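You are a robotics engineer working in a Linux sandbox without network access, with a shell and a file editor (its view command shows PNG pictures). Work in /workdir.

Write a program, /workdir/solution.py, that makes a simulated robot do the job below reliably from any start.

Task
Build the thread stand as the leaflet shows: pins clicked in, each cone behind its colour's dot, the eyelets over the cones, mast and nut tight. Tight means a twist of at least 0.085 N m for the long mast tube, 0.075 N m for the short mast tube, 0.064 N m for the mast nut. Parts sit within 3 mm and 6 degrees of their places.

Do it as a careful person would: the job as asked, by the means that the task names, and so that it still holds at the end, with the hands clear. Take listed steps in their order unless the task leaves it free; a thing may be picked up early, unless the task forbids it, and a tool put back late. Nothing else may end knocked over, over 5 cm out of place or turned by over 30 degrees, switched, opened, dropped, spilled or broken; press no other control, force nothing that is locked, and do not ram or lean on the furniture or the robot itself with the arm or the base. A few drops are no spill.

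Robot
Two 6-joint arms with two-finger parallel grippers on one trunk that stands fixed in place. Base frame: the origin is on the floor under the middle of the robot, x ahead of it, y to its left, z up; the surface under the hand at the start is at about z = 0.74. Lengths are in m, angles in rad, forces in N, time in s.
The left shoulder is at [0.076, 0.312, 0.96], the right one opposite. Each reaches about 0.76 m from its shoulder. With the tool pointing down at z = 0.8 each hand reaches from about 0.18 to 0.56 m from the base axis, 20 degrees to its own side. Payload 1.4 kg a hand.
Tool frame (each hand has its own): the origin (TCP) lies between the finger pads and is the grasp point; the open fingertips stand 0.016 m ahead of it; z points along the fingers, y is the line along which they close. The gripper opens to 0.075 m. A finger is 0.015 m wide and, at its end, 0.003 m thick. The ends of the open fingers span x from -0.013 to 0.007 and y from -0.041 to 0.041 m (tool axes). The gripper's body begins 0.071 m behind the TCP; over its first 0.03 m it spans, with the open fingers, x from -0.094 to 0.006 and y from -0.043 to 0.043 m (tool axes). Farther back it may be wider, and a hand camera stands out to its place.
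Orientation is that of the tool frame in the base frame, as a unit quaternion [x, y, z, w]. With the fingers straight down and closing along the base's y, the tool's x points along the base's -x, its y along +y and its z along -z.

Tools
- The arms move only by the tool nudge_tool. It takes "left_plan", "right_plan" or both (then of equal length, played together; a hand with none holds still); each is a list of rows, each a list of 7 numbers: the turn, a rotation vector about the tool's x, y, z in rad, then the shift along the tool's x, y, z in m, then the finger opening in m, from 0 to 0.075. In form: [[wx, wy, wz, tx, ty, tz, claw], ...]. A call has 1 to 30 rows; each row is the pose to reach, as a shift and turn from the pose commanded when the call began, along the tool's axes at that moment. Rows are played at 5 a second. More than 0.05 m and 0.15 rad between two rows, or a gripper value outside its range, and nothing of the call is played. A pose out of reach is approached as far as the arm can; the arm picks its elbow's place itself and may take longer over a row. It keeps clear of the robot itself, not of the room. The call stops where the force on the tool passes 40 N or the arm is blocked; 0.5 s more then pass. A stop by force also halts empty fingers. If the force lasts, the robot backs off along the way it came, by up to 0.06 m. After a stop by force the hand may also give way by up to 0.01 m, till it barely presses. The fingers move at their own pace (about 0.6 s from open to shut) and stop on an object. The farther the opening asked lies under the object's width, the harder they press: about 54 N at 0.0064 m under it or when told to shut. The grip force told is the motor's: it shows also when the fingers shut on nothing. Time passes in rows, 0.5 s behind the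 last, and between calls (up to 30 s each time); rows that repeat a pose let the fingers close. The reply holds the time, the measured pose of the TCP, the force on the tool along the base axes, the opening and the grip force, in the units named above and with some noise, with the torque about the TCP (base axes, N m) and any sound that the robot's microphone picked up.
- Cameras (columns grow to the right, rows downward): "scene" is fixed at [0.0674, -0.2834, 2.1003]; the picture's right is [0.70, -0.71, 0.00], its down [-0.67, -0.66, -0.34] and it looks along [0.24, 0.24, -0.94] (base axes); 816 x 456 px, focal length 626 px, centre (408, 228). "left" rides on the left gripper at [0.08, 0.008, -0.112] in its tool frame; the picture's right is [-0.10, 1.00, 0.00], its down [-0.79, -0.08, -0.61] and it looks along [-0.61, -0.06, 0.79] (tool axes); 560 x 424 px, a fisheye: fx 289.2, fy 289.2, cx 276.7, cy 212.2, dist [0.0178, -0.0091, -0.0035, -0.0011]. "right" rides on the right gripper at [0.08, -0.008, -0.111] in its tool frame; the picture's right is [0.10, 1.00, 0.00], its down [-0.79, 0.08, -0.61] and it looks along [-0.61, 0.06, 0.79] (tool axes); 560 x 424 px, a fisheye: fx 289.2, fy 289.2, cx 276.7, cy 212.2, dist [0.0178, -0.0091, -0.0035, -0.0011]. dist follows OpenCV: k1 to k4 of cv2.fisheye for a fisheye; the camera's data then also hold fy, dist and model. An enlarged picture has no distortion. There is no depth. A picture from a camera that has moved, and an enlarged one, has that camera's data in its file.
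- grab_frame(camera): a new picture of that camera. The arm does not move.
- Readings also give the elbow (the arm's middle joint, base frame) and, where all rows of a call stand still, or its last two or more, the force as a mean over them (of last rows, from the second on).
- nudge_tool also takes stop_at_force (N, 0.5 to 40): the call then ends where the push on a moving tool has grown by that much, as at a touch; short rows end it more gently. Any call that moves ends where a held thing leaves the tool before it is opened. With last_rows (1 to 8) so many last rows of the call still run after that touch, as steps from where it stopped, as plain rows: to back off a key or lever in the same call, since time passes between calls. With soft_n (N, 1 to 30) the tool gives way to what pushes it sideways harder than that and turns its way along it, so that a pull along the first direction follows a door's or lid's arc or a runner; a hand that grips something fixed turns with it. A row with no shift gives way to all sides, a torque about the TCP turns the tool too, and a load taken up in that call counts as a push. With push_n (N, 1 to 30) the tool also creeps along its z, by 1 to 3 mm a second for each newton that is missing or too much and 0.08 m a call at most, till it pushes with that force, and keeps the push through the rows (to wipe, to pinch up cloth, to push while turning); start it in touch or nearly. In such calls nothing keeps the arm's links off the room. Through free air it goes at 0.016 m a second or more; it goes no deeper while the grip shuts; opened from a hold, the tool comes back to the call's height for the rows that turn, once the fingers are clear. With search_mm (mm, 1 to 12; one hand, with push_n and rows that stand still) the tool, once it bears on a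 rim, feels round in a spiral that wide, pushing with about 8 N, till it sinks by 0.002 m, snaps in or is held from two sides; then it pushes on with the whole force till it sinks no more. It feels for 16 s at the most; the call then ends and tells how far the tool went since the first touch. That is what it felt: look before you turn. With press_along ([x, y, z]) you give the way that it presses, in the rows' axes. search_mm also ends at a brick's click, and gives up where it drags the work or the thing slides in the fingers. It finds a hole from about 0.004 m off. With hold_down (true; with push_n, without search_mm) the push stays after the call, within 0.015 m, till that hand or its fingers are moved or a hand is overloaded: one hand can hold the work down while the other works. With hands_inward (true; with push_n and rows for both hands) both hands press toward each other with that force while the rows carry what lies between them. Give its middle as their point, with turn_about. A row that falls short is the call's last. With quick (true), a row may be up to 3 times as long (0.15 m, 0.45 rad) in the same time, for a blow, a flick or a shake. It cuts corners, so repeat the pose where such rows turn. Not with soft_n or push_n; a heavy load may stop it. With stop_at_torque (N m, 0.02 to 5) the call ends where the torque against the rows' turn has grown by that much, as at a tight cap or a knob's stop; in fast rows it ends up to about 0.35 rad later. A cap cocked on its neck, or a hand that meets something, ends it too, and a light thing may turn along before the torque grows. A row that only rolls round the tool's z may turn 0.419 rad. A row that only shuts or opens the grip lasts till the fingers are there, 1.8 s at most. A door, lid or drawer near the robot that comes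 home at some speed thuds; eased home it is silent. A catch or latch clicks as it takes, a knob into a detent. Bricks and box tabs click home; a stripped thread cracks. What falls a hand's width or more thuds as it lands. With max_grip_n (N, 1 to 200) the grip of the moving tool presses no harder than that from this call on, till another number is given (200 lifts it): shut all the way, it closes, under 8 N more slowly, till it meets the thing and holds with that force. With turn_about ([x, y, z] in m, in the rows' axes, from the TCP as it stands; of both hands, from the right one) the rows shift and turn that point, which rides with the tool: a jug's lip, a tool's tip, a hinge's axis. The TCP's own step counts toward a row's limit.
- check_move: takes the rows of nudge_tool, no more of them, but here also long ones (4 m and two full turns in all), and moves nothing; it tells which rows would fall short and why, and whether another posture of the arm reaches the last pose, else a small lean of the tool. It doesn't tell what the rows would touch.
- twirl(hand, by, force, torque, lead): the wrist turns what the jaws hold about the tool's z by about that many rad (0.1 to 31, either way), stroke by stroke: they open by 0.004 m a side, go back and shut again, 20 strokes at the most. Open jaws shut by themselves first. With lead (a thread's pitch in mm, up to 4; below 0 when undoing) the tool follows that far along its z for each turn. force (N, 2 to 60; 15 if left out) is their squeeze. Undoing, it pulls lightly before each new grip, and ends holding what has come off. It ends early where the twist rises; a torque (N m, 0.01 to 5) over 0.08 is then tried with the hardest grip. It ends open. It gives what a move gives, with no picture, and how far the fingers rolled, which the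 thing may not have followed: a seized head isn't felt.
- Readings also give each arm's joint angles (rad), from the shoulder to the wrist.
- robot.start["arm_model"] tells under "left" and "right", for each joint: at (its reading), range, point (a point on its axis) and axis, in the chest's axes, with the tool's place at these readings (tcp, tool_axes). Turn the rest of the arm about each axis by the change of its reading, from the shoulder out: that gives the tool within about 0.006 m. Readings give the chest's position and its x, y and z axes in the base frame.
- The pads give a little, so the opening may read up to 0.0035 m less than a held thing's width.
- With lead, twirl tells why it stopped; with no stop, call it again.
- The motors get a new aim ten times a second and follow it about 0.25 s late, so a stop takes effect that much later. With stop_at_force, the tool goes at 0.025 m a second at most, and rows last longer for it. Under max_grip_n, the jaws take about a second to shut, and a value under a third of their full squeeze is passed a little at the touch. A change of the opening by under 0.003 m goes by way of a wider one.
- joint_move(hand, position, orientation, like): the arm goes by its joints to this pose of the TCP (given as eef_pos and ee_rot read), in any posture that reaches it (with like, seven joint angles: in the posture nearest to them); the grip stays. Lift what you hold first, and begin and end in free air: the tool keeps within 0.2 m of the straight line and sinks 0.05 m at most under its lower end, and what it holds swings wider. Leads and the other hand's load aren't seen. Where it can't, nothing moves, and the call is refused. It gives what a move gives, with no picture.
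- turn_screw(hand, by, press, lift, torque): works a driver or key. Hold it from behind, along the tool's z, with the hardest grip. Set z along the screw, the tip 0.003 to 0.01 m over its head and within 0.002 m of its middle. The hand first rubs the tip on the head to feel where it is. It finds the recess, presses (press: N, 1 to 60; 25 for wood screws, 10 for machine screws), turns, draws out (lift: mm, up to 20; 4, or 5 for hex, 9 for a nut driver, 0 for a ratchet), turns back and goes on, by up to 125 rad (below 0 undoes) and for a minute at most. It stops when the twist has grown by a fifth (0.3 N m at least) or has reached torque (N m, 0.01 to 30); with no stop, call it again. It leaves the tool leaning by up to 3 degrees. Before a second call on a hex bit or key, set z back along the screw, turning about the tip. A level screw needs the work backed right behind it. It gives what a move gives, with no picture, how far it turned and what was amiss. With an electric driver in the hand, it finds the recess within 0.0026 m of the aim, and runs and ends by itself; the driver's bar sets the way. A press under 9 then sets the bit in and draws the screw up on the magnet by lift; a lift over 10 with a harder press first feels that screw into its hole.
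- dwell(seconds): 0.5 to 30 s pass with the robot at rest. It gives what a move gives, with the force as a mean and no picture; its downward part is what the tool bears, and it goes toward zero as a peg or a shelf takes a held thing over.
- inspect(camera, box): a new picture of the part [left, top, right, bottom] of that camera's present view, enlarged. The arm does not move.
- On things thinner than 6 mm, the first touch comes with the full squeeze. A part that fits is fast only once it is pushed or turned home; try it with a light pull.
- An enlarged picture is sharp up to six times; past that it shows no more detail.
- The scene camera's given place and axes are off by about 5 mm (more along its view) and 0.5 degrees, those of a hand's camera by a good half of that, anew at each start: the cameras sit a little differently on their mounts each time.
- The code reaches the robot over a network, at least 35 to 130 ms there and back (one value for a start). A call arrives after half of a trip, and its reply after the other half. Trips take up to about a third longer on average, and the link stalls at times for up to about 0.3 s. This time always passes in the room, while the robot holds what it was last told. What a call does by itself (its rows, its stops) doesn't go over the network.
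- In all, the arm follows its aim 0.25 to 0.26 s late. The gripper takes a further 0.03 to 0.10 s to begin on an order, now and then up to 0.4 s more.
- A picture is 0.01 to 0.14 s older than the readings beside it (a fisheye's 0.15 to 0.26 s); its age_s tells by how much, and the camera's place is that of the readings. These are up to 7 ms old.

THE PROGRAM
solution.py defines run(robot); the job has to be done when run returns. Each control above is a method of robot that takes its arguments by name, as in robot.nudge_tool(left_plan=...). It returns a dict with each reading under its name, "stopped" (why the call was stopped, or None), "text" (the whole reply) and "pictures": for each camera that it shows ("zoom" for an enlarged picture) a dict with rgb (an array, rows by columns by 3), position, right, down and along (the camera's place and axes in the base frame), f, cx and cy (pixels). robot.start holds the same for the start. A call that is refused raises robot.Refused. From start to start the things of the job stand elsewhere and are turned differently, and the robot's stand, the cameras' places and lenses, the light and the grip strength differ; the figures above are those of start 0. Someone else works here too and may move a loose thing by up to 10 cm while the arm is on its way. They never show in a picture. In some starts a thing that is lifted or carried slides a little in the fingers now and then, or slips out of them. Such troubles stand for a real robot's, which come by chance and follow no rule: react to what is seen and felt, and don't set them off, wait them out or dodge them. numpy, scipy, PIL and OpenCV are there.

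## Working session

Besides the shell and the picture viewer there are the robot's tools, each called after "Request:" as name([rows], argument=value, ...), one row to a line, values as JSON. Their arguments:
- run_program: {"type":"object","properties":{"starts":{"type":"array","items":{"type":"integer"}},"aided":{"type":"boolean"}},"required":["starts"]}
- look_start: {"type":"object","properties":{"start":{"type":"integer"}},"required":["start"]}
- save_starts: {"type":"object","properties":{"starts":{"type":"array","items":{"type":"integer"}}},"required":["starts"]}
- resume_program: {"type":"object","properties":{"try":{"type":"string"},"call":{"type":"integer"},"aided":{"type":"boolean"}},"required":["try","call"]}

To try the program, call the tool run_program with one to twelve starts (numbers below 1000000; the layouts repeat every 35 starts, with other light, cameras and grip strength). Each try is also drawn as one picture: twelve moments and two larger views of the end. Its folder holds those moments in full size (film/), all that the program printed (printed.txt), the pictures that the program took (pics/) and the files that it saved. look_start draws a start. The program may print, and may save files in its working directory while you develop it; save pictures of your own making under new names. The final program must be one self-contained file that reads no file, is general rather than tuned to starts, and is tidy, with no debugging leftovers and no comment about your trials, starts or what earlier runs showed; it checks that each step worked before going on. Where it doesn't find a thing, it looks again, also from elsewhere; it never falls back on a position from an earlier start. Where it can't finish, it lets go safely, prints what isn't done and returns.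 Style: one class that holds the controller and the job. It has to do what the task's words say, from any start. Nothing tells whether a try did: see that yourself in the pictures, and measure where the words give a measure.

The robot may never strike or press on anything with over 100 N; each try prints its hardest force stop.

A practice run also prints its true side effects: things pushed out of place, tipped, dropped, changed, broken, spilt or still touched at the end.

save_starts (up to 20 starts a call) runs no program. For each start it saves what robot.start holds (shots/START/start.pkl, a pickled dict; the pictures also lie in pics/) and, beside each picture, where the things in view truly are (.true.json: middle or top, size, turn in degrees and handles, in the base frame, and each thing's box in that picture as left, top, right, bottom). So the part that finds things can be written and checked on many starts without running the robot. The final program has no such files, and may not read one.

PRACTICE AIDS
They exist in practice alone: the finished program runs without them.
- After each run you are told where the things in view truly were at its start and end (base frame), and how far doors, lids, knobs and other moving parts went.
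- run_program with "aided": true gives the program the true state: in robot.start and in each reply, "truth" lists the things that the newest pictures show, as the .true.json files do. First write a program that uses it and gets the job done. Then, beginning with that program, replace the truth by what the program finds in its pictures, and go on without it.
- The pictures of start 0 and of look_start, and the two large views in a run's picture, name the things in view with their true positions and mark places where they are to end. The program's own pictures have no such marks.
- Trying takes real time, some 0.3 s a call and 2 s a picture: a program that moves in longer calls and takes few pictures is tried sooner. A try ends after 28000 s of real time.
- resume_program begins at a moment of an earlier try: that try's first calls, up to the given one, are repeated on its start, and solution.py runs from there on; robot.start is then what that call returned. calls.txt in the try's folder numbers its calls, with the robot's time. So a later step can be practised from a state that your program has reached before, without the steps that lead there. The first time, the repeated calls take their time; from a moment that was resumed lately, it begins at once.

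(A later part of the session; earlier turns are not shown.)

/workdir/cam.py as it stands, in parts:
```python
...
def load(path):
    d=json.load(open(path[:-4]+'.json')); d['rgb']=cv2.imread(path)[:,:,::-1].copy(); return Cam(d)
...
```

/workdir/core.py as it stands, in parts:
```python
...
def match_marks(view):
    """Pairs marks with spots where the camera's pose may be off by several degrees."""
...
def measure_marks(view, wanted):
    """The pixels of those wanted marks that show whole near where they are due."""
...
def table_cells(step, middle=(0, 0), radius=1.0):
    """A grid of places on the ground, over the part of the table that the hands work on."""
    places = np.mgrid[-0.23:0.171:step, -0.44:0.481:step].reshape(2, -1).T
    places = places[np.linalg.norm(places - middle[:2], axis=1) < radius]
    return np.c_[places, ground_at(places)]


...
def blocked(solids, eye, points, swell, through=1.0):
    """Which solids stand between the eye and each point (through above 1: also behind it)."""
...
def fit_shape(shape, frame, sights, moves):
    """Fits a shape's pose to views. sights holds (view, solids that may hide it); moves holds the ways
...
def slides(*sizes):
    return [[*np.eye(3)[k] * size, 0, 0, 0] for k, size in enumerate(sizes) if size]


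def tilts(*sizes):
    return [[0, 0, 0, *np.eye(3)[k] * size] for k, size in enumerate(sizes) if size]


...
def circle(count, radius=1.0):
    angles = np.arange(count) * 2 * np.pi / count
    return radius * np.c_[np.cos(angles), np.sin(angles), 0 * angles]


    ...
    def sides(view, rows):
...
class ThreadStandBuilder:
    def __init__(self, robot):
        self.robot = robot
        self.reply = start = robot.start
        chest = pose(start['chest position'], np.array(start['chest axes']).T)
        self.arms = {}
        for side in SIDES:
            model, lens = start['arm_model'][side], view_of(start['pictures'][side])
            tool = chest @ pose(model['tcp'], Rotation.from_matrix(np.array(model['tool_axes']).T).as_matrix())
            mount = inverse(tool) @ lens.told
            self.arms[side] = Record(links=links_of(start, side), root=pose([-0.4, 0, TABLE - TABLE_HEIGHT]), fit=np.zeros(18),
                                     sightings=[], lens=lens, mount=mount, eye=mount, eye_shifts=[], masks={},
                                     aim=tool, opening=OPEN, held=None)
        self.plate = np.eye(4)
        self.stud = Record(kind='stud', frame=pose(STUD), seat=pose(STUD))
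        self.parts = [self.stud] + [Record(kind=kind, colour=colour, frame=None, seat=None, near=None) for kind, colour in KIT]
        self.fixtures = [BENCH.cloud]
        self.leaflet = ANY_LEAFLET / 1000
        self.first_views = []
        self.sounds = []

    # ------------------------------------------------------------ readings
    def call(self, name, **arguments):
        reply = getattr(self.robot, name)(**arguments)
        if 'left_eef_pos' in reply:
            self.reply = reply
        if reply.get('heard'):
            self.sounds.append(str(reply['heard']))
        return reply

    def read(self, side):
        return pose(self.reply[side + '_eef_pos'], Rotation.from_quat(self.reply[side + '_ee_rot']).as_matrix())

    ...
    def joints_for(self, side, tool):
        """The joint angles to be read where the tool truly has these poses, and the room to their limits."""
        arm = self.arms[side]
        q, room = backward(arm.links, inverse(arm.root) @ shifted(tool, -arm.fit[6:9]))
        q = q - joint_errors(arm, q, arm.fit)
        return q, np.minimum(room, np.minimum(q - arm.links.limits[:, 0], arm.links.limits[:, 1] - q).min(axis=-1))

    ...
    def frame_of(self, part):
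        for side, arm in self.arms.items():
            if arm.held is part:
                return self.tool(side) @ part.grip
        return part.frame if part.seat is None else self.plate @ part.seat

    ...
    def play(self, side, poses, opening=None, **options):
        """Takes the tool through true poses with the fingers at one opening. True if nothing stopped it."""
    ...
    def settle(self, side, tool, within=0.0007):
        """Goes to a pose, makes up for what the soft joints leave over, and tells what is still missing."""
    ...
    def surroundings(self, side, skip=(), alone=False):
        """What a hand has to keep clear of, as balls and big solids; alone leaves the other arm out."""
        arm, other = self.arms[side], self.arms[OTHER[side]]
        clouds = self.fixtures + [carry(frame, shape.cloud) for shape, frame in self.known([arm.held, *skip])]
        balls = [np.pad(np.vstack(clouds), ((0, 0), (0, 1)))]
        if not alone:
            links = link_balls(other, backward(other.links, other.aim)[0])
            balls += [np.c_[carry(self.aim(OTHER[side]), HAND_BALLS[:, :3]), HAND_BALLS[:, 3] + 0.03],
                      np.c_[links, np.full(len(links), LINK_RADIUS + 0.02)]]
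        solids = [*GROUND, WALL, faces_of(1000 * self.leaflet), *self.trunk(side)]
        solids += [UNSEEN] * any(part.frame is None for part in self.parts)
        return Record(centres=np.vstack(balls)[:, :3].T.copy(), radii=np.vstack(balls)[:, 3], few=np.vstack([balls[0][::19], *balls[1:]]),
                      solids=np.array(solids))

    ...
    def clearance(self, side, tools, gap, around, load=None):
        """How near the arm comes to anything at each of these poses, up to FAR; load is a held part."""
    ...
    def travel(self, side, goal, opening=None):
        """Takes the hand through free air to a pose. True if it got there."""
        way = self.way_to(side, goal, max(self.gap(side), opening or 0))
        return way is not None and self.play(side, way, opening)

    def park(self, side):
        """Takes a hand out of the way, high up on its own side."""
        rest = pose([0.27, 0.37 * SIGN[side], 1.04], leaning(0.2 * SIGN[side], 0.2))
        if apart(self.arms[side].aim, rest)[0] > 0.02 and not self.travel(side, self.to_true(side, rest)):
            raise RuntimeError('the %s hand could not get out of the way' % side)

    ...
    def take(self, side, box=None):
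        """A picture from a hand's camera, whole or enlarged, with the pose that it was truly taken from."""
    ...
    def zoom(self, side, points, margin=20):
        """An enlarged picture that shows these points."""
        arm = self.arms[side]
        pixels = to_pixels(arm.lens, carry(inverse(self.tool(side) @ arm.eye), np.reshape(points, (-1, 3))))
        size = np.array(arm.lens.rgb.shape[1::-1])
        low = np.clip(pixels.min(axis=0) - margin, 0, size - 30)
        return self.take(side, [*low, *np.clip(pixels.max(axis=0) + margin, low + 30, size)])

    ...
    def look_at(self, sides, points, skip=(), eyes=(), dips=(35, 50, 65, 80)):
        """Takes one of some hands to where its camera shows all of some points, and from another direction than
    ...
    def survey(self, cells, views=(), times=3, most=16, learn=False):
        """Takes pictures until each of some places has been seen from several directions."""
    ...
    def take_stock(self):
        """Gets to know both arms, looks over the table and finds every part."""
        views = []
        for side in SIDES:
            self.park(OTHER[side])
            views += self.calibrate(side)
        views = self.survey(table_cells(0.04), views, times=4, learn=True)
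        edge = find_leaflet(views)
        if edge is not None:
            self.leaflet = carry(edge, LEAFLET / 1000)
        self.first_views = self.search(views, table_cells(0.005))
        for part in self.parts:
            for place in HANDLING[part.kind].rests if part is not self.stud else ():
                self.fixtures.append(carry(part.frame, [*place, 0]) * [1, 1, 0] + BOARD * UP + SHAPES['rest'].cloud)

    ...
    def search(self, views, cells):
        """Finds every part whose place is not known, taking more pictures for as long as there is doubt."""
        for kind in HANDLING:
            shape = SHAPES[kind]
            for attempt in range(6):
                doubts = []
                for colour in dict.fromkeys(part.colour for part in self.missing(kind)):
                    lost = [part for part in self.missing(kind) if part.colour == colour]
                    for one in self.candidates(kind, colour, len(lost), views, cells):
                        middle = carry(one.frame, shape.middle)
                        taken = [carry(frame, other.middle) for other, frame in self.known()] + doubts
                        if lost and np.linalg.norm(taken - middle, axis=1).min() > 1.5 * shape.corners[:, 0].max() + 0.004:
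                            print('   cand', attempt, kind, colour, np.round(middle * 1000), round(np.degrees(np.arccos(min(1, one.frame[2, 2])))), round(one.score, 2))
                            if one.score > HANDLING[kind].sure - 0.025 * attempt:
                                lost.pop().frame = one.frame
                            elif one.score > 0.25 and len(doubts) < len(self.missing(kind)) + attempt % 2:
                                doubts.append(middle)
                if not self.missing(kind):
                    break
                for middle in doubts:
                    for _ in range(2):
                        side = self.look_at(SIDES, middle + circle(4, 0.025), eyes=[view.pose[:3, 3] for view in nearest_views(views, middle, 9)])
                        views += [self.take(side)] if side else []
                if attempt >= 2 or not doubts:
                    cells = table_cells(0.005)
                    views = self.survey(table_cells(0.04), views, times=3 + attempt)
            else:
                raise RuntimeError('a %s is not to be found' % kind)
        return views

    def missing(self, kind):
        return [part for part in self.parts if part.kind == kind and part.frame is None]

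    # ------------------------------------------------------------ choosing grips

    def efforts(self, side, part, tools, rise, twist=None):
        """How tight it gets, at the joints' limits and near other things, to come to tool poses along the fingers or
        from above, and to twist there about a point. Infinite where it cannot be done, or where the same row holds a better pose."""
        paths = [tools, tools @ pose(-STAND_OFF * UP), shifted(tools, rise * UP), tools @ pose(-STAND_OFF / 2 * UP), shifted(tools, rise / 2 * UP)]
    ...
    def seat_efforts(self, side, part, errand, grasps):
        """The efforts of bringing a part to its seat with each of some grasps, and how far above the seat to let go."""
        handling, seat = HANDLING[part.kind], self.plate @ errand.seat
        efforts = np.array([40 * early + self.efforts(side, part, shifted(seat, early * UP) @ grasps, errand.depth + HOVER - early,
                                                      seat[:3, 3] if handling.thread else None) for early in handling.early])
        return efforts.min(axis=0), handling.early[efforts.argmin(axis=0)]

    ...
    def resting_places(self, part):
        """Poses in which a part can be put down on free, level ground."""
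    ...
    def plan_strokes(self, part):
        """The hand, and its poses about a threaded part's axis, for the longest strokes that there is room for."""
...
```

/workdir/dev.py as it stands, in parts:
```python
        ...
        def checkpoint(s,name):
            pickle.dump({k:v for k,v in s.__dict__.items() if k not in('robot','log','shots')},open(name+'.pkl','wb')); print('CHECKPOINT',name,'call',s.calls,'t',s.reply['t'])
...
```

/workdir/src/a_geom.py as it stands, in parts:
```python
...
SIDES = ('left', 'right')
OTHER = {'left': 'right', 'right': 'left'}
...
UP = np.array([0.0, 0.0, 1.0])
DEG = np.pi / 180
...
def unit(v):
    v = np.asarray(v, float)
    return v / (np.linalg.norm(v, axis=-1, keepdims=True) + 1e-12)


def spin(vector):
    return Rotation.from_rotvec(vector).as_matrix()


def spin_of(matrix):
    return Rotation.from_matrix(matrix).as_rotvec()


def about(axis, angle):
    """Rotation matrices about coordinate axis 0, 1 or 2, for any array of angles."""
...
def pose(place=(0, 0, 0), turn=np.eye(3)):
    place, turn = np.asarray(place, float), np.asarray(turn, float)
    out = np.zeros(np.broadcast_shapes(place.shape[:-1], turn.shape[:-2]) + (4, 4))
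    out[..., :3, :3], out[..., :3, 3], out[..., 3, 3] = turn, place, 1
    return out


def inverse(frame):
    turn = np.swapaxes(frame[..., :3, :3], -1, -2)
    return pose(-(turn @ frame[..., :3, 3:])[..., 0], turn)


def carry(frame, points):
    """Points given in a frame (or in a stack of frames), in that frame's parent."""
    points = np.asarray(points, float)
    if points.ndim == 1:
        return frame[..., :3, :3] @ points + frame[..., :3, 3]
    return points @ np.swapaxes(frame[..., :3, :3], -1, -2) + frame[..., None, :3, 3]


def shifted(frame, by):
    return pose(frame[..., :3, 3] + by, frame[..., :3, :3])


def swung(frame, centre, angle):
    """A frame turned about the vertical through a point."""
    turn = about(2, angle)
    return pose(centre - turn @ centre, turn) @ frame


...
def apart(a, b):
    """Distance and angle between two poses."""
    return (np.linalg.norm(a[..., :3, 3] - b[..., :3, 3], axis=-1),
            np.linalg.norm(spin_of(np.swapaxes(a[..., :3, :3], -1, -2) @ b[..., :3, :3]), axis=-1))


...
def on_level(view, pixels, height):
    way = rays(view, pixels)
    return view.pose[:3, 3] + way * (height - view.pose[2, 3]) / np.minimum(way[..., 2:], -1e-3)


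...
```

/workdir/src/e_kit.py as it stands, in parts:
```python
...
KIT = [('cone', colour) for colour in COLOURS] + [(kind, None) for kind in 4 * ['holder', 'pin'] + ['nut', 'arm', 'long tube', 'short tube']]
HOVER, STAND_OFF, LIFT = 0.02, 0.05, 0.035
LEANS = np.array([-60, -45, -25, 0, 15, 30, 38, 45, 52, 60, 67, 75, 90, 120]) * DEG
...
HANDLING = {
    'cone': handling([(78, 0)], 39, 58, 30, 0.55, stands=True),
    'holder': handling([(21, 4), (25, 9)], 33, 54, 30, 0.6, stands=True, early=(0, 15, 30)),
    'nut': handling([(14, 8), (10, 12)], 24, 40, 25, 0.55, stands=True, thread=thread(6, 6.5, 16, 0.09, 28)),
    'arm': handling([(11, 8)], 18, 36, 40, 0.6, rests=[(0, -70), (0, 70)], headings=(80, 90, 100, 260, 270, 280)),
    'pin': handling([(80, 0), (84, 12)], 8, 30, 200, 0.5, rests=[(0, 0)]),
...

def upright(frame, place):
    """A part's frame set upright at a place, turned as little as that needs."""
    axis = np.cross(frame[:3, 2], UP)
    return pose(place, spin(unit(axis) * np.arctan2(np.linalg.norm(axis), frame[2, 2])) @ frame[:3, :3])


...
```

View /workdir/start0/pics/000_scene.png

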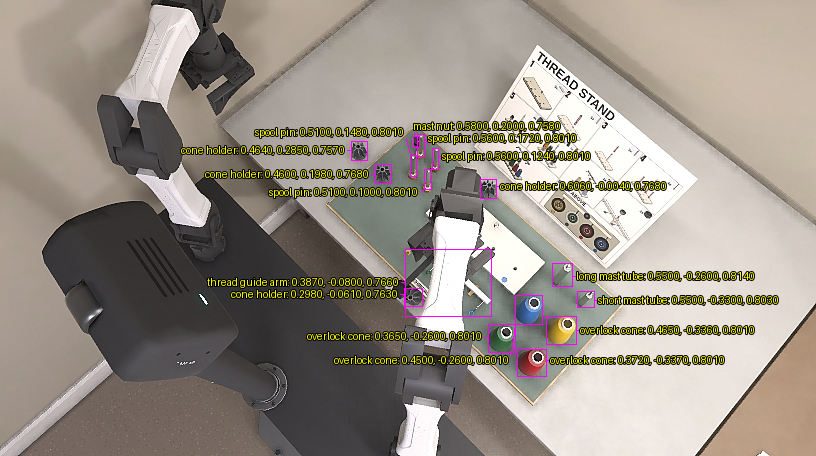

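```bash
cd /workdir && for r in 012_start0 013_start0 014_start0 015_start0; do echo == $r; ls runs/$r | tr '\n' ' '; cat runs/$r/out.txt 2>/dev/null | cut -c1-170 | grep -n "lower\|heard\|line_up\|shut\|snap" | head -32; done
```

```text
== 012_start0
calls.txt film film.png out.txt pics printed.txt solution.py == 013_start0
calls.txt film film.png log.pkl pics printed.txt short_hover.pkl short_on.pkl short_picked.pkl solution.py == 014_start0
calls.txt film film.png log.pkl mast.pkl out.txt pics pin_hover.pkl pin_in.pkl printed.txt solution.py 26:shut t 402.4 tool [  5.1 179.5  63.6] aim [  2.7 178.3  62.4] F [-0.7, 1.0, 0.5] T [0.02, 0.01, -0.02] gap 6.7 54.3 
31:   line_up 2 [ 3.2 -1.2 -0.1] at [ 0.5 95.6 14.4] axis [-0.9 -0.9] 0.5 132
34:   lower 5.0 [-0.1  0.8  6. ] [0.6, -0.3, 1.1] 
35:   lower 3.0 [-0.3  1.2  3.9] [0.1, -0.3, 0.9] 
36:   lower 1.0 [-0.7  0.8  2.3] [0.2, 0.1, 0.2] 
37:   lower -2.0 [-1.  -0.8 -0.6] [-1.8, 0.9, 2.6] 
38:   lower -5.0 [ 0.4  0.6 -3.2] [-4.0, 1.7, 5.3] 
39:   lower -8.0 [-0.6 -0.6 -4.4] [-2.1, 2.4, 6.8] 
40:   lower -11.0 [ 0.2  0.6 -5.9] [-4.4, 2.9, 9.8] 
41:   lower -14.0 [ 0.2  0.5 -9. ] [-3.8, 2.1, 8.9] 
42:   lower -17.0 [  0.7  -0.1 -10.6] [-4.6, 2.1, 12.8] 
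43:   lower -20.0 [  2.3  -1.6 -11.1] [-5.2, 3.2, 14.2] 
44:   lower -23.0 [  7.1  -3.4 -11.2] [-4.8, 3.4, 14.9] 
45:   lower -26.0 [  7.1  -4.6 -11.2] [-3.7, 2.5, 14.7] 
46:   lower -29.0 [  6.9  -4.7 -10.9] [-3.0, 1.0, 11.2] 
== 015_start0
calls.txt cone_on.pkl film film.png holder_hover.pkl holder_on.pkl log.pkl out.txt pics printed.txt solution.py 4:shut t 436.6 tool [-45.9 280.    5.2] aim [-47.7 279.5   3.4] F [0.3, -0.5, 0.0] T [0.0, 0.02, 0.0] gap 34.9 26.5 
10:   line_up 1 [1.  0.7 1.4] at [ 1.6 99.3 97.8] axis [0.4 1.7] 0.62 57
13:   lower 5.0 [-0.9 -0.5  5.5] [-1.6, 2.6, -0.2] 
14:   lower 2.0 [-0.   0.1  3.3] [-1.2, 0.7, 1.5] 
15:   lower -2.0 [-0.7 -0.5 -0.7] [0.9, 0.5, 0.6] 
16:   lower -6.0 [ 1.3 -0.6 -3.1] [-0.3, -0.3, 1.8] 
17:   lower -15.0 [ -0.3  -0.3 -13.2] [1.2, 0.0, 1.6] 
18:   lower -30.0 [  0.3   1.1 -28.4] [-0.3, 0.1, 0.3] 
19:   lower -50.0 [  0.6  -0.6 -48.7] [0.4, -1.3, 0.8] 
20:   lower -70.0 [  1.   -0.7 -68.3] [-0.4, -1.2, 1.4] 
21:   lower -80.0 [  1.2  -1.3 -77.9] [0.0, -1.1, 0.9] 
22:   lower -84.0 [  0.1  -2.7 -80.7] [-0.5, -0.6, 0.8] 
28:shut t 477.9 tool [ -41.9 -256.3   60.2] aim [ -59.3 -253.2   62.1] F [-0.6, -0.4, -0.3] T [0.0, -0.03, -0.02] gap 40.3 26.1 
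35:   line_up 2 [-1.1 -3.8  0.5] at [-10.1  91.5  94.5] axis [1.3 1. ] 0.35 178
37:   lower 2.0 [-1.1  0.2  2.8] [-2.6, -1.5, -0.8] 
38:   lower -20.0 [ -1.1   0.5 -17.2] [1.1, 0.1, -0.2] 
39:   lower -40.0 [ -0.2   0.7 -37.9] [-1.7, -0.7, -0.7] 
40:   lower -55.0 [  0.8   1.  -51.4] [-0.7, 0.4, -0.2] 
41:   lower -65.0 [  0.3  -0.8 -61.6] [0.4, -0.2, 0.7] 
42:   lower -72.0 [  0.3  -0.5 -69.3] [0.1, -0.4, -0.5] 
43:   lower -78.0 [ -0.1   0.4 -74.6] [-0.1, -0.4, 0.9] 
44:   lower -82.0 [ -0.1   0.2 -79. ] [1.3, 0.0, 0.4] 
45:   lower -86.0 [  0.3   1.  -82.5] [-1.0, -0.1, 0.6] 
```

```bash
cd /workdir && python - <<'E'
import re
p='src/m_class.py'; s=open(p).read()
s=s.replace("""Record(kind=kind, colour=colour, frame=None, seat=None, near=None)""","""Record(kind=kind, colour=colour, frame=None, seat=None, doubted=False)""")
s=s.replace("""        self.first_views = []
        self.sounds = []
""","""        self.searching = True
        self.clicks = 0
""")
s=s.replace("""        if reply.get('heard'):
            self.sounds.append(str(reply['heard']))
""","""        self.clicks += any(sound in str(reply.get('heard')) for sound in ('snap', 'click'))
""")
s=s.replace("""        solids += [UNSEEN] * any(part.frame is None for part in self.parts)
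""","""        solids += [UNSEEN] * self.searching
""")
s=s.replace("self.first_views = self.search(views, table_cells(0.005))","self.search(views, table_cells(0.005))")
s=s.replace("round(one.score, 2))\n","round(one.score, 2))  #DBG\n")
s=s.replace("""                raise RuntimeError('a %s is not to be found' % kind)
        return views
""","""                raise RuntimeError('a %s is not to be found' % kind)
        self.searching = False

    def find_again(self, part, place):
        \"\"\"Looks for a part that is not where it was thought to be, first round that place.\"\"\"
        part.frame = part.seat = None
        for side in SIDES:
            self.park(side)
        self.searching = True
        self.search(self.survey(table_cells(0.03, place, 0.13)), table_cells(0.005, place, 0.16))
""")
open(p,'w').write(s)

p='src/e_kit.py'; s=open(p).read()
s=s.replace('''def upright(frame''','''def errand(kind, place, depth, guide, colour=None):
    """A step of the leaflet: a part goes to a place, depth (mm) below the mouth where it meets its guide (None: a hole)."""
    return Record(kind=kind, colour=colour, seat=pose(place), depth=depth / 1000, guide=guide, name=' '.join(filter(None, (colour, kind))))


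ERRANDS = ([errand('long tube', STUD, 14, 'stud'), errand('short tube', STUD + 0.115 * UP, 12, 'long tube')]
           + [errand('pin', hole - 0.011 * UP, 11, None) for hole in HOLES[::-1]]
           + [errand('holder', hole + 0.003 * UP, 83, 'pin') for hole in HOLES[::-1]]
           + [errand('cone', hole, 86, 'holder', colour) for hole, colour in zip(HOLES[::-1], COLOURS[::-1])]
           + [errand('arm', STUD + 0.195 * UP, 24, 'short tube'), errand('nut', STUD + 0.209 * UP, 10, 'short tube')])


def upright(frame''')
open(p,'w').write(s)
E
cat > src/o_job.py <<'E'

    # ------------------------------------------------------------ taking up and putting down

    def holds(self, side):
        return self.gap(side) > 0.4 * HANDLING[self.arms[side].held.kind].width

    def sight(self, side, part, frame, more=()):
        """An enlarged picture of a part in a pose, with what may hide it there."""
        return self.zoom(side, [*carry(frame, SHAPES[part.kind].cloud), *more], 25), self.screens(side, [part])

    def pick_up(self, plan):
        """Takes up a part as planned, after a last look at it. True if the hand then holds it."""
        part, side, arm = plan.part, plan.side, self.arms[plan.side]
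        handling, shape, frame = HANDLING[part.kind], SHAPES[part.kind], plan.tool @ inverse(plan.grasp)
        self.park(OTHER[side])
        if not self.travel(side, plan.tool @ pose(-STAND_OFF * UP), handling.opening):
            return False
        fit = fit_shape(shape, frame, [self.sight(side, part, frame)], slides(0.0025, 0.0025, 0.001) + tilts(0, 0, 0.02 * (part.kind == 'arm')))
        print('  pick', side, 'at', mm(frame[:3, 3]), 'axis', frame[:3, 2].round(2), 'fit', mm(fit.frame[:3, 3] - frame[:3, 3]), round(fit.share, 2), round(fit.seen))  #DBG
        if fit.share > 0.35:
            frame = fit.frame
        elif fit.seen > 10 and not part.doubted:
            part.doubted = True
            self.find_again(part, frame[:3, 3])
            return False
        part.doubted, tool = False, frame @ plan.grasp
        self.play(side, tool @ pose(np.outer([-0.03, -0.015, -0.005], UP)))
        if self.settle(side, tool) < 0.006:
            self.play(side, [self.aim(side)] * 3, 0.0, max_grip_n=handling.squeeze)
        print('  shut', mm(self.gap(side)), self.reply[side + '_finger_force'], mm(self.tool(side)[:3, 3] - tool[:3, 3]), self.tr(part, frame))  #DBG
        if not 0.4 * handling.width < self.gap(side) < handling.width + 0.007:
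            self.draw_back(side, handling.opening)
            self.find_again(part, frame[:3, 3])
            return False
        part.grip, arm.held = inverse(self.tool(side)) @ frame, part
        part.grip[1, 3] = 0
        tools = shifted(self.aim(side), np.outer([0.003, 0.01, 0.02, *np.arange(LIFT, 0.12, 0.015)], UP))
        clear = self.clearance(side, tools[3:], self.gap(side), self.surroundings(side), part) > 0.006
        self.play(side, tools[:4 + np.argmax(clear & (self.joints_for(side, tools[3:])[1] > 0.02))])
        return True

    def draw_back(self, side, opening):
        """Eases off, opens the fingers and draws them back."""
        tool = self.tool(side)
        self.play(side, [tool])
        self.play(side, [tool] * 3 + list(tool @ pose(np.outer([-0.1, -0.3, -0.6, -1, -1], STAND_OFF * UP))), opening)

    def let_go(self, side):
        part = self.arms[side].held
        part.frame, self.arms[side].held = self.frame_of(part), None
        self.draw_back(side, HANDLING[part.kind].opening)

    def spun_grasps(self, part):
        """The grasps that the present grip on a part amounts to, as the part may be turned any way about its axis."""
        return pose(turn=about(2, np.arange(0, 1 if part.kind == 'arm' else 360, 5) * DEG)) @ inverse(part.grip)

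    def set_down(self, side, frames):
        """Puts the held part down in the first of some resting poses that it can be brought to."""
        part = self.arms[side].held
        self.park(OTHER[side])
        for frame in frames:
            tools = frame @ self.spun_grasps(part)
            efforts = self.efforts(side, part, tools[None], LIFT)[0]
            tool = tools[efforts.argmin()]
            if efforts.min() < np.inf and self.travel(side, shifted(tool, LIFT * UP)) and self.holds(side):
                self.play(side, shifted(tool, np.outer([0.02, 0.01, 0.004, 0, -0.004, -0.004], UP)))
                self.let_go(side)
            if self.arms[side].held is None or not self.holds(side):
                return
        raise RuntimeError('there is no place to put down the %s' % part.kind)

    # ------------------------------------------------------------ bringing a part to its seat

    def guide_of(self, errand):
        """The seated part that another one goes onto; None for a hole."""
        seated = [part for part in self.parts if part.kind == errand.guide and part.seat is not None]
        return min(seated, key=lambda part: apart(part.seat, errand.seat)[0], default=None)

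    def find_guide(self, view, errand):
        """Where the top of a part's guide is due, and by how much a view shows it elsewhere (None if it does not show)."""
        guide, due = self.guide_of(errand), carry(self.plate, errand.seat[:3, 3] * [1, 1, 0])
        if guide is None:
            marks = carry(self.plate, MARKS)
            free = ~blocked(self.screens(view.side), view.pose[:3, 3], marks + 0.001 * UP, 0.002).any(axis=1)
            hits, pixels = measure_marks(view, [k for k in np.argsort(np.linalg.norm(marks - due, axis=1))[:4] if free[k]])
            print('   marks', view.side, hits, mm(on_level(view, pixels, 0) - marks[hits]).tolist() if hits else '')  #DBG
            return due, on_level(view, pixels[0], 0) - marks[hits[0]] if hits else None
        shape, frame = SHAPES[guide.kind], self.frame_of(guide)
        fit = fit_shape(shape, frame, [(view, self.screens(view.side, [guide]))],
                        slides(0.0025, 0.0025, 0.001) + tilts(0.02, 0.02) * (guide.kind == 'pin'))
        due = carry(frame, shape.height * UP)
        print('   guide', view.side, guide.kind, mm(carry(fit.frame, shape.height * UP) - due), round(fit.share, 2), round(fit.seen))  #DBG
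        return due, carry(fit.frame, shape.height * UP) - due if fit.share > 0.4 else None

    def line_up(self, side, errand):
        """Measures with both cameras how the held part stands to its guide, and corrects the grip by it.
        Gives how far off its model this arm finds the guide."""
        part, other, guide = self.arms[side].held, OTHER[side], self.guide_of(errand)
        shape, frame, tool = SHAPES[part.kind], self.frame_of(part), self.tool(side)
        mouth = carry(self.plate, errand.seat[:3, 3] + errand.depth * UP)
        top = mouth if guide is None else carry(self.frame_of(guide), SHAPES[guide.kind].height * UP)
        more = [top - 0.03 * UP] if guide else [*(top + circle(4, 0.012)), top - [0.045, 0, 0]]
        sights = [self.sight(side, part, frame, more)]
        due, offset = self.find_guide(sights[0][0], errand)
        if offset is not None and self.look_at([other], np.array([top, frame[:3, 3]]), [part, guide], [sights[0][0].pose[:3, 3]], (15, 25, 35, 50)):
            view, screens = self.sight(other, part, frame, more)
            seen = self.find_guide(view, errand)[1]
            if seen is not None:
                view.pose[:3, :3] = spin(np.cross(*unit(due + [seen, offset] - view.pose[:3, 3]))) @ view.pose[:3, :3]
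                sights.append((view, screens))
            self.park(other)
        usual = slides(0.002, 0.002, 0.002) + tilts(0.03, 0.03, 0.03 * (part.kind == 'arm'))
        pivot = np.r_[np.cross(tool[:3, 1], carry(frame, shape.middle) - tool[:3, 3]), tool[:3, 1]]
        slid = usual + [0.2 * pivot] + [[*0.006 * tool[:3, k], 0, 0, 0] for k in (0, 2)]
        fit, wide = (fit_shape(shape, frame, sights, moves) for moves in (usual, slid))
        print('   held', len(sights), *[(mm(f.frame[:3, 3] - frame[:3, 3]).tolist(), (f.frame[:2, 2] / DEG).round(1).tolist(), round(f.share, 2), round(f.seen)) for f in (fit, wide)], self.tr(part, fit.frame))  #DBG
        fit = wide if wide.share > fit.share + 0.1 else fit
        if fit.share > 0.3:
            part.grip = inverse(tool) @ fit.frame
        return np.zeros(3) if offset is None else offset

    def hover(self, side, errand):
        """Brings the held part over its guide. Gives its seat, turned as suits the hand, and how far above it to let go."""
        part = self.arms[side].held
        for _ in range(4):
            grasps = self.spun_grasps(part)
            efforts, early = (row[0] for row in self.seat_efforts(side, part, errand, grasps[None]))
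            k, before = efforts.argmin(), part.grip
            seat = self.plate @ errand.seat @ grasps[k] @ part.grip
            print('  hover', round(efforts[k], 2), early[k], 'heading', round(np.degrees(np.arctan2(*(seat @ inverse(before))[[0, 1], 1] * [-1, 1]))))  #DBG
            if efforts[k] == np.inf or not self.travel(side, shifted(seat, (errand.depth + HOVER) * UP) @ inverse(part.grip)) or not self.holds(side):
                break
            self.play(side, [self.aim(side)] * 2)
            seat = shifted(seat, self.line_up(side, errand))
            if apart(before, part.grip)[0] < 0.007 and np.linalg.norm(before[:3, 2] - part.grip[:3, 2]) < 4 * DEG:
                return seat, early[k]
        return None, None

    def wiggle(self, side):
        """Twists the held part to and fro and circles a little, as far as there is room, so that it finds its way in."""
        part, tool, phase = self.arms[side].held, self.aim(side), np.arange(1, 29) / 28
        foot, around = (tool @ part.grip)[:3, 3], self.surroundings(side)
        for twist in np.array([15, 9, 5][2 * (part.kind == 'arm'):]) * DEG:
            ends = swung(self.tool(side), foot, np.array([0, -twist, twist]))
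            clear = self.clearance(side, ends, self.gap(side), around)
            if clear.min() > min(0.005, clear[0] - 0.001) and self.joints_for(side, ends)[1].min() > 0.01:
                break
        rounds = 0.003 * np.sin(np.pi * phase)[:, None] * about(2, 6 * np.pi * phase)[:, :, 0]
        self.play(side, [*shifted(swung(tool, foot, twist * np.sin(4 * np.pi * phase)), rounds), tool])

    def lower(self, side, errand, seat, end):
        """Lowers the held part along its guide to a height over its seat; a pin is pressed home. True if it got there."""
        part, clicks = self.arms[side].held, self.clicks
        drift, given = np.zeros((2, 3))

        def feed(height):
            self.play(side, [shifted(seat, drift + given + height * UP) @ inverse(part.grip)] * 2)
            print('   feed', mm(height), mm(self.frame_of(part)[:3, 3] - seat[:3, 3]), self.reply[side + '_force'])  #DBG
            return self.frame_of(part)[:3, 3] - seat[:3, 3]

        for height in errand.depth + np.array([0.014, 0.009, 0.005]):
            drift[:2] -= 0.6 * feed(height)[:2]
        heights = [*np.arange(errand.depth - 0.008, end - 0.003, -0.012), end - 0.004]
        for height in heights[:1] if part.kind == 'pin' else heights:
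            miss, limit = feed(height), max(height + 0.0055, end + 0.002)
            if miss[2] > limit:
                self.wiggle(side)
                miss = feed(height)
            if miss[2] > limit or not self.holds(side):
                return False
            push = (miss - given) * [1, 1, 0]
            given += 0.6 * push * (np.linalg.norm(push) > 0.0015 and part.kind != 'pin')
        if part.kind != 'pin':
            return True
        for height in np.arange(-0.001, -0.022, -0.004):
            miss = feed(height)
            drift[:2] -= 0.6 * miss[:2]
            if self.clicks > clicks:
                return True
        return False

    def mount(self, side, errand):
        """Puts the held part on its seat and lets go. Where it will not go on, it stays in the hand."""
        part = self.arms[side].held
        thread = HANDLING[part.kind].thread
        for _ in range(4):
            seat, early = self.hover(side, errand)
            if seat is None:
                return
            if self.lower(side, errand, seat, thread.run if thread else early):
                if thread:
                    self.play(side, swung(self.aim(side), seat[:3, 3], -np.arange(1, 7) * 0.13), stop_at_torque=0.2)
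                self.let_go(side)
                part.seat = errand.seat
                return
            if not self.holds(side):
                return
            rise = (seat - self.frame_of(part))[2, 3] + errand.depth + HOVER
            self.play(side, shifted(self.tool(side), np.outer(np.linspace(0, rise, 6), UP)))

    def seen_at(self, side, part, frame):
        """Looks whether a part is in a pose, if need be from more sides. Gives where it is; None if it is not about there."""
        shape, sights = SHAPES[part.kind], []
        moves = slides(0.002, 0.002, 0.004) + (tilts(0, 0, 0.05) if part.kind == 'arm' else tilts(0.02, 0.02) * (part.kind == 'pin'))
        for attempt in range(3):
            if attempt:
                side = self.look_at(SIDES, carry(frame, shape.middle[None]), [part, *self.hidden_in(part)], [view.pose[:3, 3] for view, _ in sights], (15, 25, 35, 50))
            sights += [self.sight(side, part, frame)] if side else []
            fit = fit_shape(shape, frame, sights, moves)
            print('  seen', side, mm(fit.frame[:3, 3] - frame[:3, 3]), (spin_of(fit.frame[:3, :3] @ frame[:3, :3].T) / DEG).round(1), round(fit.share, 2), round(fit.seen), self.tr(part, frame))  #DBG
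            if fit.share > 0.4 and abs(fit.frame[2, 3] - frame[2, 3]) < 0.003:
                break
        return fit.frame if fit.share > 0.33 else None

    def hidden_in(self, part):
        """The seated parts that share a seated part's axis."""
        return [one for one in self.parts if one.seat is not None and np.allclose(one.seat[:2, 3], part.seat[:2, 3])]

    # ------------------------------------------------------------ tightening

    def tighten(self, part):
        """Turns a threaded part, stroke by stroke, until two strokes in a row end at the twist."""
        handling, plan = HANDLING[part.kind], self.plan_strokes(part)
        thread, side, seat, sights = handling.thread, plan.side, self.frame_of(part), []
        loose = shifted(seat, thread.run * UP)
        self.park(OTHER[side])
        for grasp in plan.grasps[[-1, 0]]:
            if not self.travel(side, pose(seat[:3, 3]) @ grasp @ pose(-0.035 * UP), handling.opening):
                raise RuntimeError('the %s cannot be reached for turning' % part.kind)
            self.play(side, [self.aim(side)] * 2)
            sights.append(self.sight(side, part, loose))
        fit = fit_shape(SHAPES[part.kind], loose, sights, slides(0.0025, 0.0025, 0.001))
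        axis = (fit.frame if fit.share > 0.35 else seat)[:2, 3]
        tools = shifted(pose([*axis, seat[2, 3]]) @ plan.grasps, np.outer(np.linspace(0.0005, -0.0005, len(plan.grasps)), UP))
        print('  tighten', side, len(tools), mm(fit.frame[:3, 3] - loose[:3, 3]), round(fit.share, 2), self.tr(part, seat))  #DBG
        self.play(side, tools[0] @ pose(np.outer([-0.02, -0.008, 0], UP)))
        turns, stops = 0.0, 0
        while stops < (2 if turns > 0.6 * thread.turns else 4):
            firm = stops or turns > thread.turns + 0.5
            self.play(side, [tools[0]] * 2, 0.0, max_grip_n=thread.proof if firm else thread.squeeze)
            if turns > 1.6 * thread.turns + 1 or abs(self.gap(side) - handling.width) > 0.005:
                self.draw_back(side, handling.opening)
                return False
            self.play(side, tools[1:], stop_at_torque=PROOF_TWIST if stops else thread.twist)
            stops = stops + 1 if 'torque' in str(self.reply['stopped']) else 0
            reached = apart(tools, np.broadcast_to(self.aim(side), tools.shape))[1].argmin()
            turns += apart(tools[0], tools[reached])[1] / (2 * np.pi)
            print('   stroke', reached, round(turns, 2), stops, mm(self.gap(side)), self.reply[side + '_wrist_torque'][2], self.reply[side + '_force'], mm(self.tool(side)[:3, 3] - self.aim(side)[:3, 3]))  #DBG
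            self.play(side, [self.aim(side)] * 2 + list(tools[reached::-1]), handling.opening)
        self.draw_back(side, handling.opening)
        frame = self.seen_at(side, part, seat)
        return frame is not None and frame[2, 3] - seat[2, 3] < 0.003

    def locate_plate(self):
        """Measures anew where the plate stands, since turning the mast may shift it a little."""
        eyes = []
        for _ in range(3):
            side = self.look_at(SIDES, MARKS[:4], self.parts, eyes, (45, 55, 65))
            if side:
                view = self.take(side)
                eyes.append(view.pose[:3, 3])
                hits, pixels = match_marks(view)
                hits, pixels = (hits, pixels) if hits else measure_marks(view, range(4))
                if len(hits) >= 3:
                    seen, due = on_level(view, pixels, 0), MARKS[hits]
                    turn = about(2, np.angle(np.vdot(*((points - points.mean(axis=0))[:, :2] @ [1, 1j] for points in (due, seen)))))
                    self.plate = pose(seen.mean(axis=0) - turn @ due.mean(axis=0), turn)
                    print('  plate', side, len(hits), mm(self.plate[:3, 3]), np.degrees(spin_of(turn)[2]).round(2))  #DBG
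                    return

    # ------------------------------------------------------------ the job

    def fit_part(self, errand):
        """Does one step of the leaflet, and sees to it that it worked."""
        thread = HANDLING[errand.kind].thread
        for _ in range(10):
            plan = self.plan([part for part in self.parts if (part.kind, part.colour) == (errand.kind, errand.colour) and part.seat is None], errand)
            part, side, arm = plan.part, plan.side, self.arms[plan.side]
            print(errand.name, 't', self.reply['t'], 'call', self.calls, side, 'lean', round(np.degrees(np.arccos(-plan.grasp[2, 2]))), round(plan.effort, 1), '' if plan.stage is None else mm(plan.stage[:3, 3]))  #DBG
            if not self.pick_up(plan):
                continue
            if self.holds(side) and plan.stage is None:
                self.mount(side, errand)
            if arm.held and self.holds(side):
                self.set_down(side, itertools.chain([] if plan.stage is None else [plan.stage], self.resting_places(part)))
            if arm.held:
                place, arm.held = self.frame_of(part)[:3, 3], None
                self.find_again(part, place)
            if part.seat is None:
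                continue
            due = shifted(self.frame_of(part), (thread.run if thread else 0) * UP)
            frame = self.seen_at(side, part, due)
            if frame is None:
                self.find_again(part, due[:3, 3])
            elif frame[2, 3] - due[2, 3] > 0.004:
                part.frame, part.seat = frame, None
            elif not thread or self.tighten(part) or self.tighten(part):
                if thread:
                    self.locate_plate()
                return
            else:
                raise RuntimeError('the %s does not draw tight' % errand.name)
        raise RuntimeError('the %s does not go to its seat' % errand.name)

    def withdraw(self):
        """Puts down whatever is still held, and takes both hands clear."""
        for side, arm in self.arms.items():
            try:
                if arm.held and self.holds(side):
                    self.set_down(side, self.resting_places(arm.held))
                self.park(side)
            except (RuntimeError, self.robot.Refused) as trouble:
                print('While withdrawing: %s.' % trouble)

    def build(self):
        left_to_do = list(ERRANDS)
        try:
            self.take_stock()
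            self.stocked()  #DBG
            while left_to_do:
                self.fit_part(left_to_do[0])
                left_to_do.pop(0)
                self.checkpoint('e%d' % (len(ERRANDS) - len(left_to_do)))  #DBG
        except (RuntimeError, self.robot.Refused) as trouble:
            print('Stopped: %s. Not done: %s.' % (trouble, ', '.join(errand.name for errand in left_to_do)))
        self.withdraw()


def run(robot):
    ThreadStandBuilder(robot).build()
E
sed -i 's/^HOVER, STAND_OFF, LIFT = 0.02, 0.05, 0.035/HOVER, STAND_OFF, LIFT = 0.02, 0.05, 0.035\nPROOF_TWIST = 0.15/' src/e_kit.py
cat >> src/a_geom.py <<'E'
def mm(v): return np.round(np.asarray(v) * 1000, 1)  #DBG
E
python - <<'E'
import re,pickle
L=pickle.load(open('/workdir/runs/018_start4/log.pkl','rb'))['log']
print({r['stopped'][:90] for n,a,r in L if r.get('stopped')})
L=pickle.load(open('/workdir/runs/014_start0/log.pkl','rb'))['log']
print([(r['heard']) for n,a,r in L if r.get('heard')])
print([r['truth'] for n,a,r in L if r.get('truth')][-1])
E
```

```text
{'stopped in row 2 (left hand): the torque grew by the amount asked; the commanded pose is n', 'stopped in row 8 (left hand): the torque grew by the amount asked; the commanded pose is n'}
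['snap']
[{'name': 'cone holder', 'centre': [0.46, 0.198, 0.768], 'size': [0.038, 0.038, 0.034], 'yaw': -91.0, 'tilt': 0, 'foot_top_z': [0.751, 0.785]}, {'name': 'cone holder', 'centre': [0.464, 0.285, 0.757], 'size': [0.038, 0.038, 0.034], 'yaw': -86.0, 'tilt': 0, 'foot_top_z': [0.74, 0.774]}, {'name': 'cone holder', 'centre': [0.606, -0.004, 0.768], 'size': [0.038, 0.038, 0.034], 'yaw': -175.0, 'tilt': 0, 'foot_top_z': [0.751, 0.785]}, {'name': 'cone holder', 'centre': [0.298, -0.061, 0.763], 'size': [0.038, 0.038, 0.034], 'yaw': -134.0, 'tilt': 21, 'foot_top_z': [0.737, 0.788]}, {'name': 'overlock cone', 'centre': [0.465, -0.336, 0.801], 'size': [0.052, 0.052, 0.1], 'yaw': -63.0, 'tilt': 0, 'foot_top_z': [0.751, 0.851]}, {'name': 'overlock cone', 'centre': [0.365, -0.26, 0.801], 'size': [0.052, 0.052, 0.1], 'yaw': -90.0, 'tilt': 0, 'foot_top_z': [0.751, 0.851]}, {'name': 'overlock cone', 'centre': [0.372, -0.337, 0.801], 'size': [0.052, 0.052, 0.1], 'yaw': -99.0, 'tilt': 0, 'foot_top_z': [0.751, 0.851]}, {'name': 'overlock cone', 'centre': [0.45, -0.26, 0.801], 'size': [0.052, 0.052, 0.1], 'yaw': -90.0, 'tilt': 0, 'foot_top_z': [0.751, 0.851]}, {'name': 'thread guide arm', 'centre': [0.387, -0.08, 0.766], 'size': [0.216, 0.06, 0.014], 'yaw': -90.0, 'tilt': 0, 'foot_top_z': [0.759, 0.773]}, {'name': 'spool pin', 'centre': [0.508, 0.018, 0.807], 'size': [0.015, 0.015, 0.097], 'yaw': -100.0, 'tilt': 3, 'foot_top_z': [0.758, 0.855]}, {'name': 'spool pin', 'centre': [0.51, 0.148, 0.801], 'size': [0.015, 0.015, 0.097], 'yaw': -90.0, 'tilt': 0, 'foot_top_z': [0.753, 0.85]}, {'name': 'spool pin', 'centre': [0.56, 0.124, 0.801], 'size': [0.015, 0.015, 0.097], 'yaw': -90.0, 'tilt': 0, 'foot_top_z': [0.753, 0.85]}, {'name': 'spool pin', 'centre': [0.56, 0.172, 0.801], 'size': [0.015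, 0.015, 0.097], 'yaw': -90.0, 'tilt': 0, 'foot_top_z': [0.753, 0.85]}, {'name': 'long mast tube', 'centre': [0.55, -0.08, 0.833], 'size': [0.017, 0.017, 0.127], 'yaw': -85.0, 'tilt': 0, 'foot_top_z': [0.769, 0.896]}, {'name': 'short mast tube', 'centre': [0.55, -0.08, 0.936], 'size': [0.014, 0.014, 0.104], 'yaw': -56.0, 'tilt': 0, 'foot_top_z': [0.884, 0.988]}, {'name': 'mast nut', 'centre': [0.58, 0.2, 0.758], 'size': [0.024, 0.024, 0.014], 'yaw': -90.0, 'tilt': 0, 'foot_top_z': [0.751, 0.765]}]
```

```bash
cd /workdir && free -m; cat /sys/fs/cgroup/memory.max 2>/dev/null; df -h . | tail -1; ls runs/018_start4/pics | head -20 | tr '\n' ' '; echo; head -5 runs/018_start4/calls.txt; python - <<'E'
import pickle,cv2,numpy as np,glob
D=pickle.load(open('/workdir/runs/020_start38/log.pkl','rb'))
fs=sorted(glob.glob('/workdir/runs/020_start38/pics/*.png')); print(len(fs),len(D['views']),fs[:6],[v['n'] for v in D['views']][:6])
for f in fs[:6]: print(np.abs(cv2.imread(f)[:,:,::-1].astype(int)-D['views'][0]['rgb']).max() if cv2.imread(f).shape==D['views'][0]['rgb'].shape else None)
D=pickle.load(open('/workdir/runs/018_start4/log.pkl','rb'))
print([(v['n'],v['rgb'].shape) for v in D['views']][:12])
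E
```

```text
               total        used        free      shared  buff/cache   available
Mem:            3987         299        3756          13         110        3687
Swap:              0           0           0
/dev/vda        252G  2.6G   79G   4% /
337_left.json 337_left.png 343_left.json 343_left.png 348_left.json 348_left.png 353_left.json 353_left.png 361_left.json 361_left.png 370_left.json 370_left.png 378_left.json 378_left.png 386_left.json 386_left.png 394_left.json 394_left.png 403_left.json 403_left.png 
1 1.2 s joint_move
2 2.8 s joint_move
3 4.3 s joint_move
4 4.3 s grab_frame
5 6.2 s nudge_tool
27 24 ['/workdir/runs/020_start38/pics/000_left.png', '/workdir/runs/020_start38/pics/000_right.png', '/workdir/runs/020_start38/pics/000_scene.png', '/workdir/runs/020_start38/pics/003_left.png', '/workdir/runs/020_start38/pics/006_left.png', '/workdir/runs/020_start38/pics/008_left.png'] [3, 5, 7, 9, 11, 13]
225
252
None
0
239
234
[(291, (424, 560, 3)), (296, (424, 560, 3)), (301, (424, 560, 3)), (306, (424, 560, 3)), (314, (424, 560, 3)), (322, (424, 560, 3)), (330, (424, 560, 3)), (338, (424, 560, 3)), (346, (424, 560, 3)), (354, (424, 560, 3)), (357, (560, 560, 3)), (358, (424, 560, 3))]
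```

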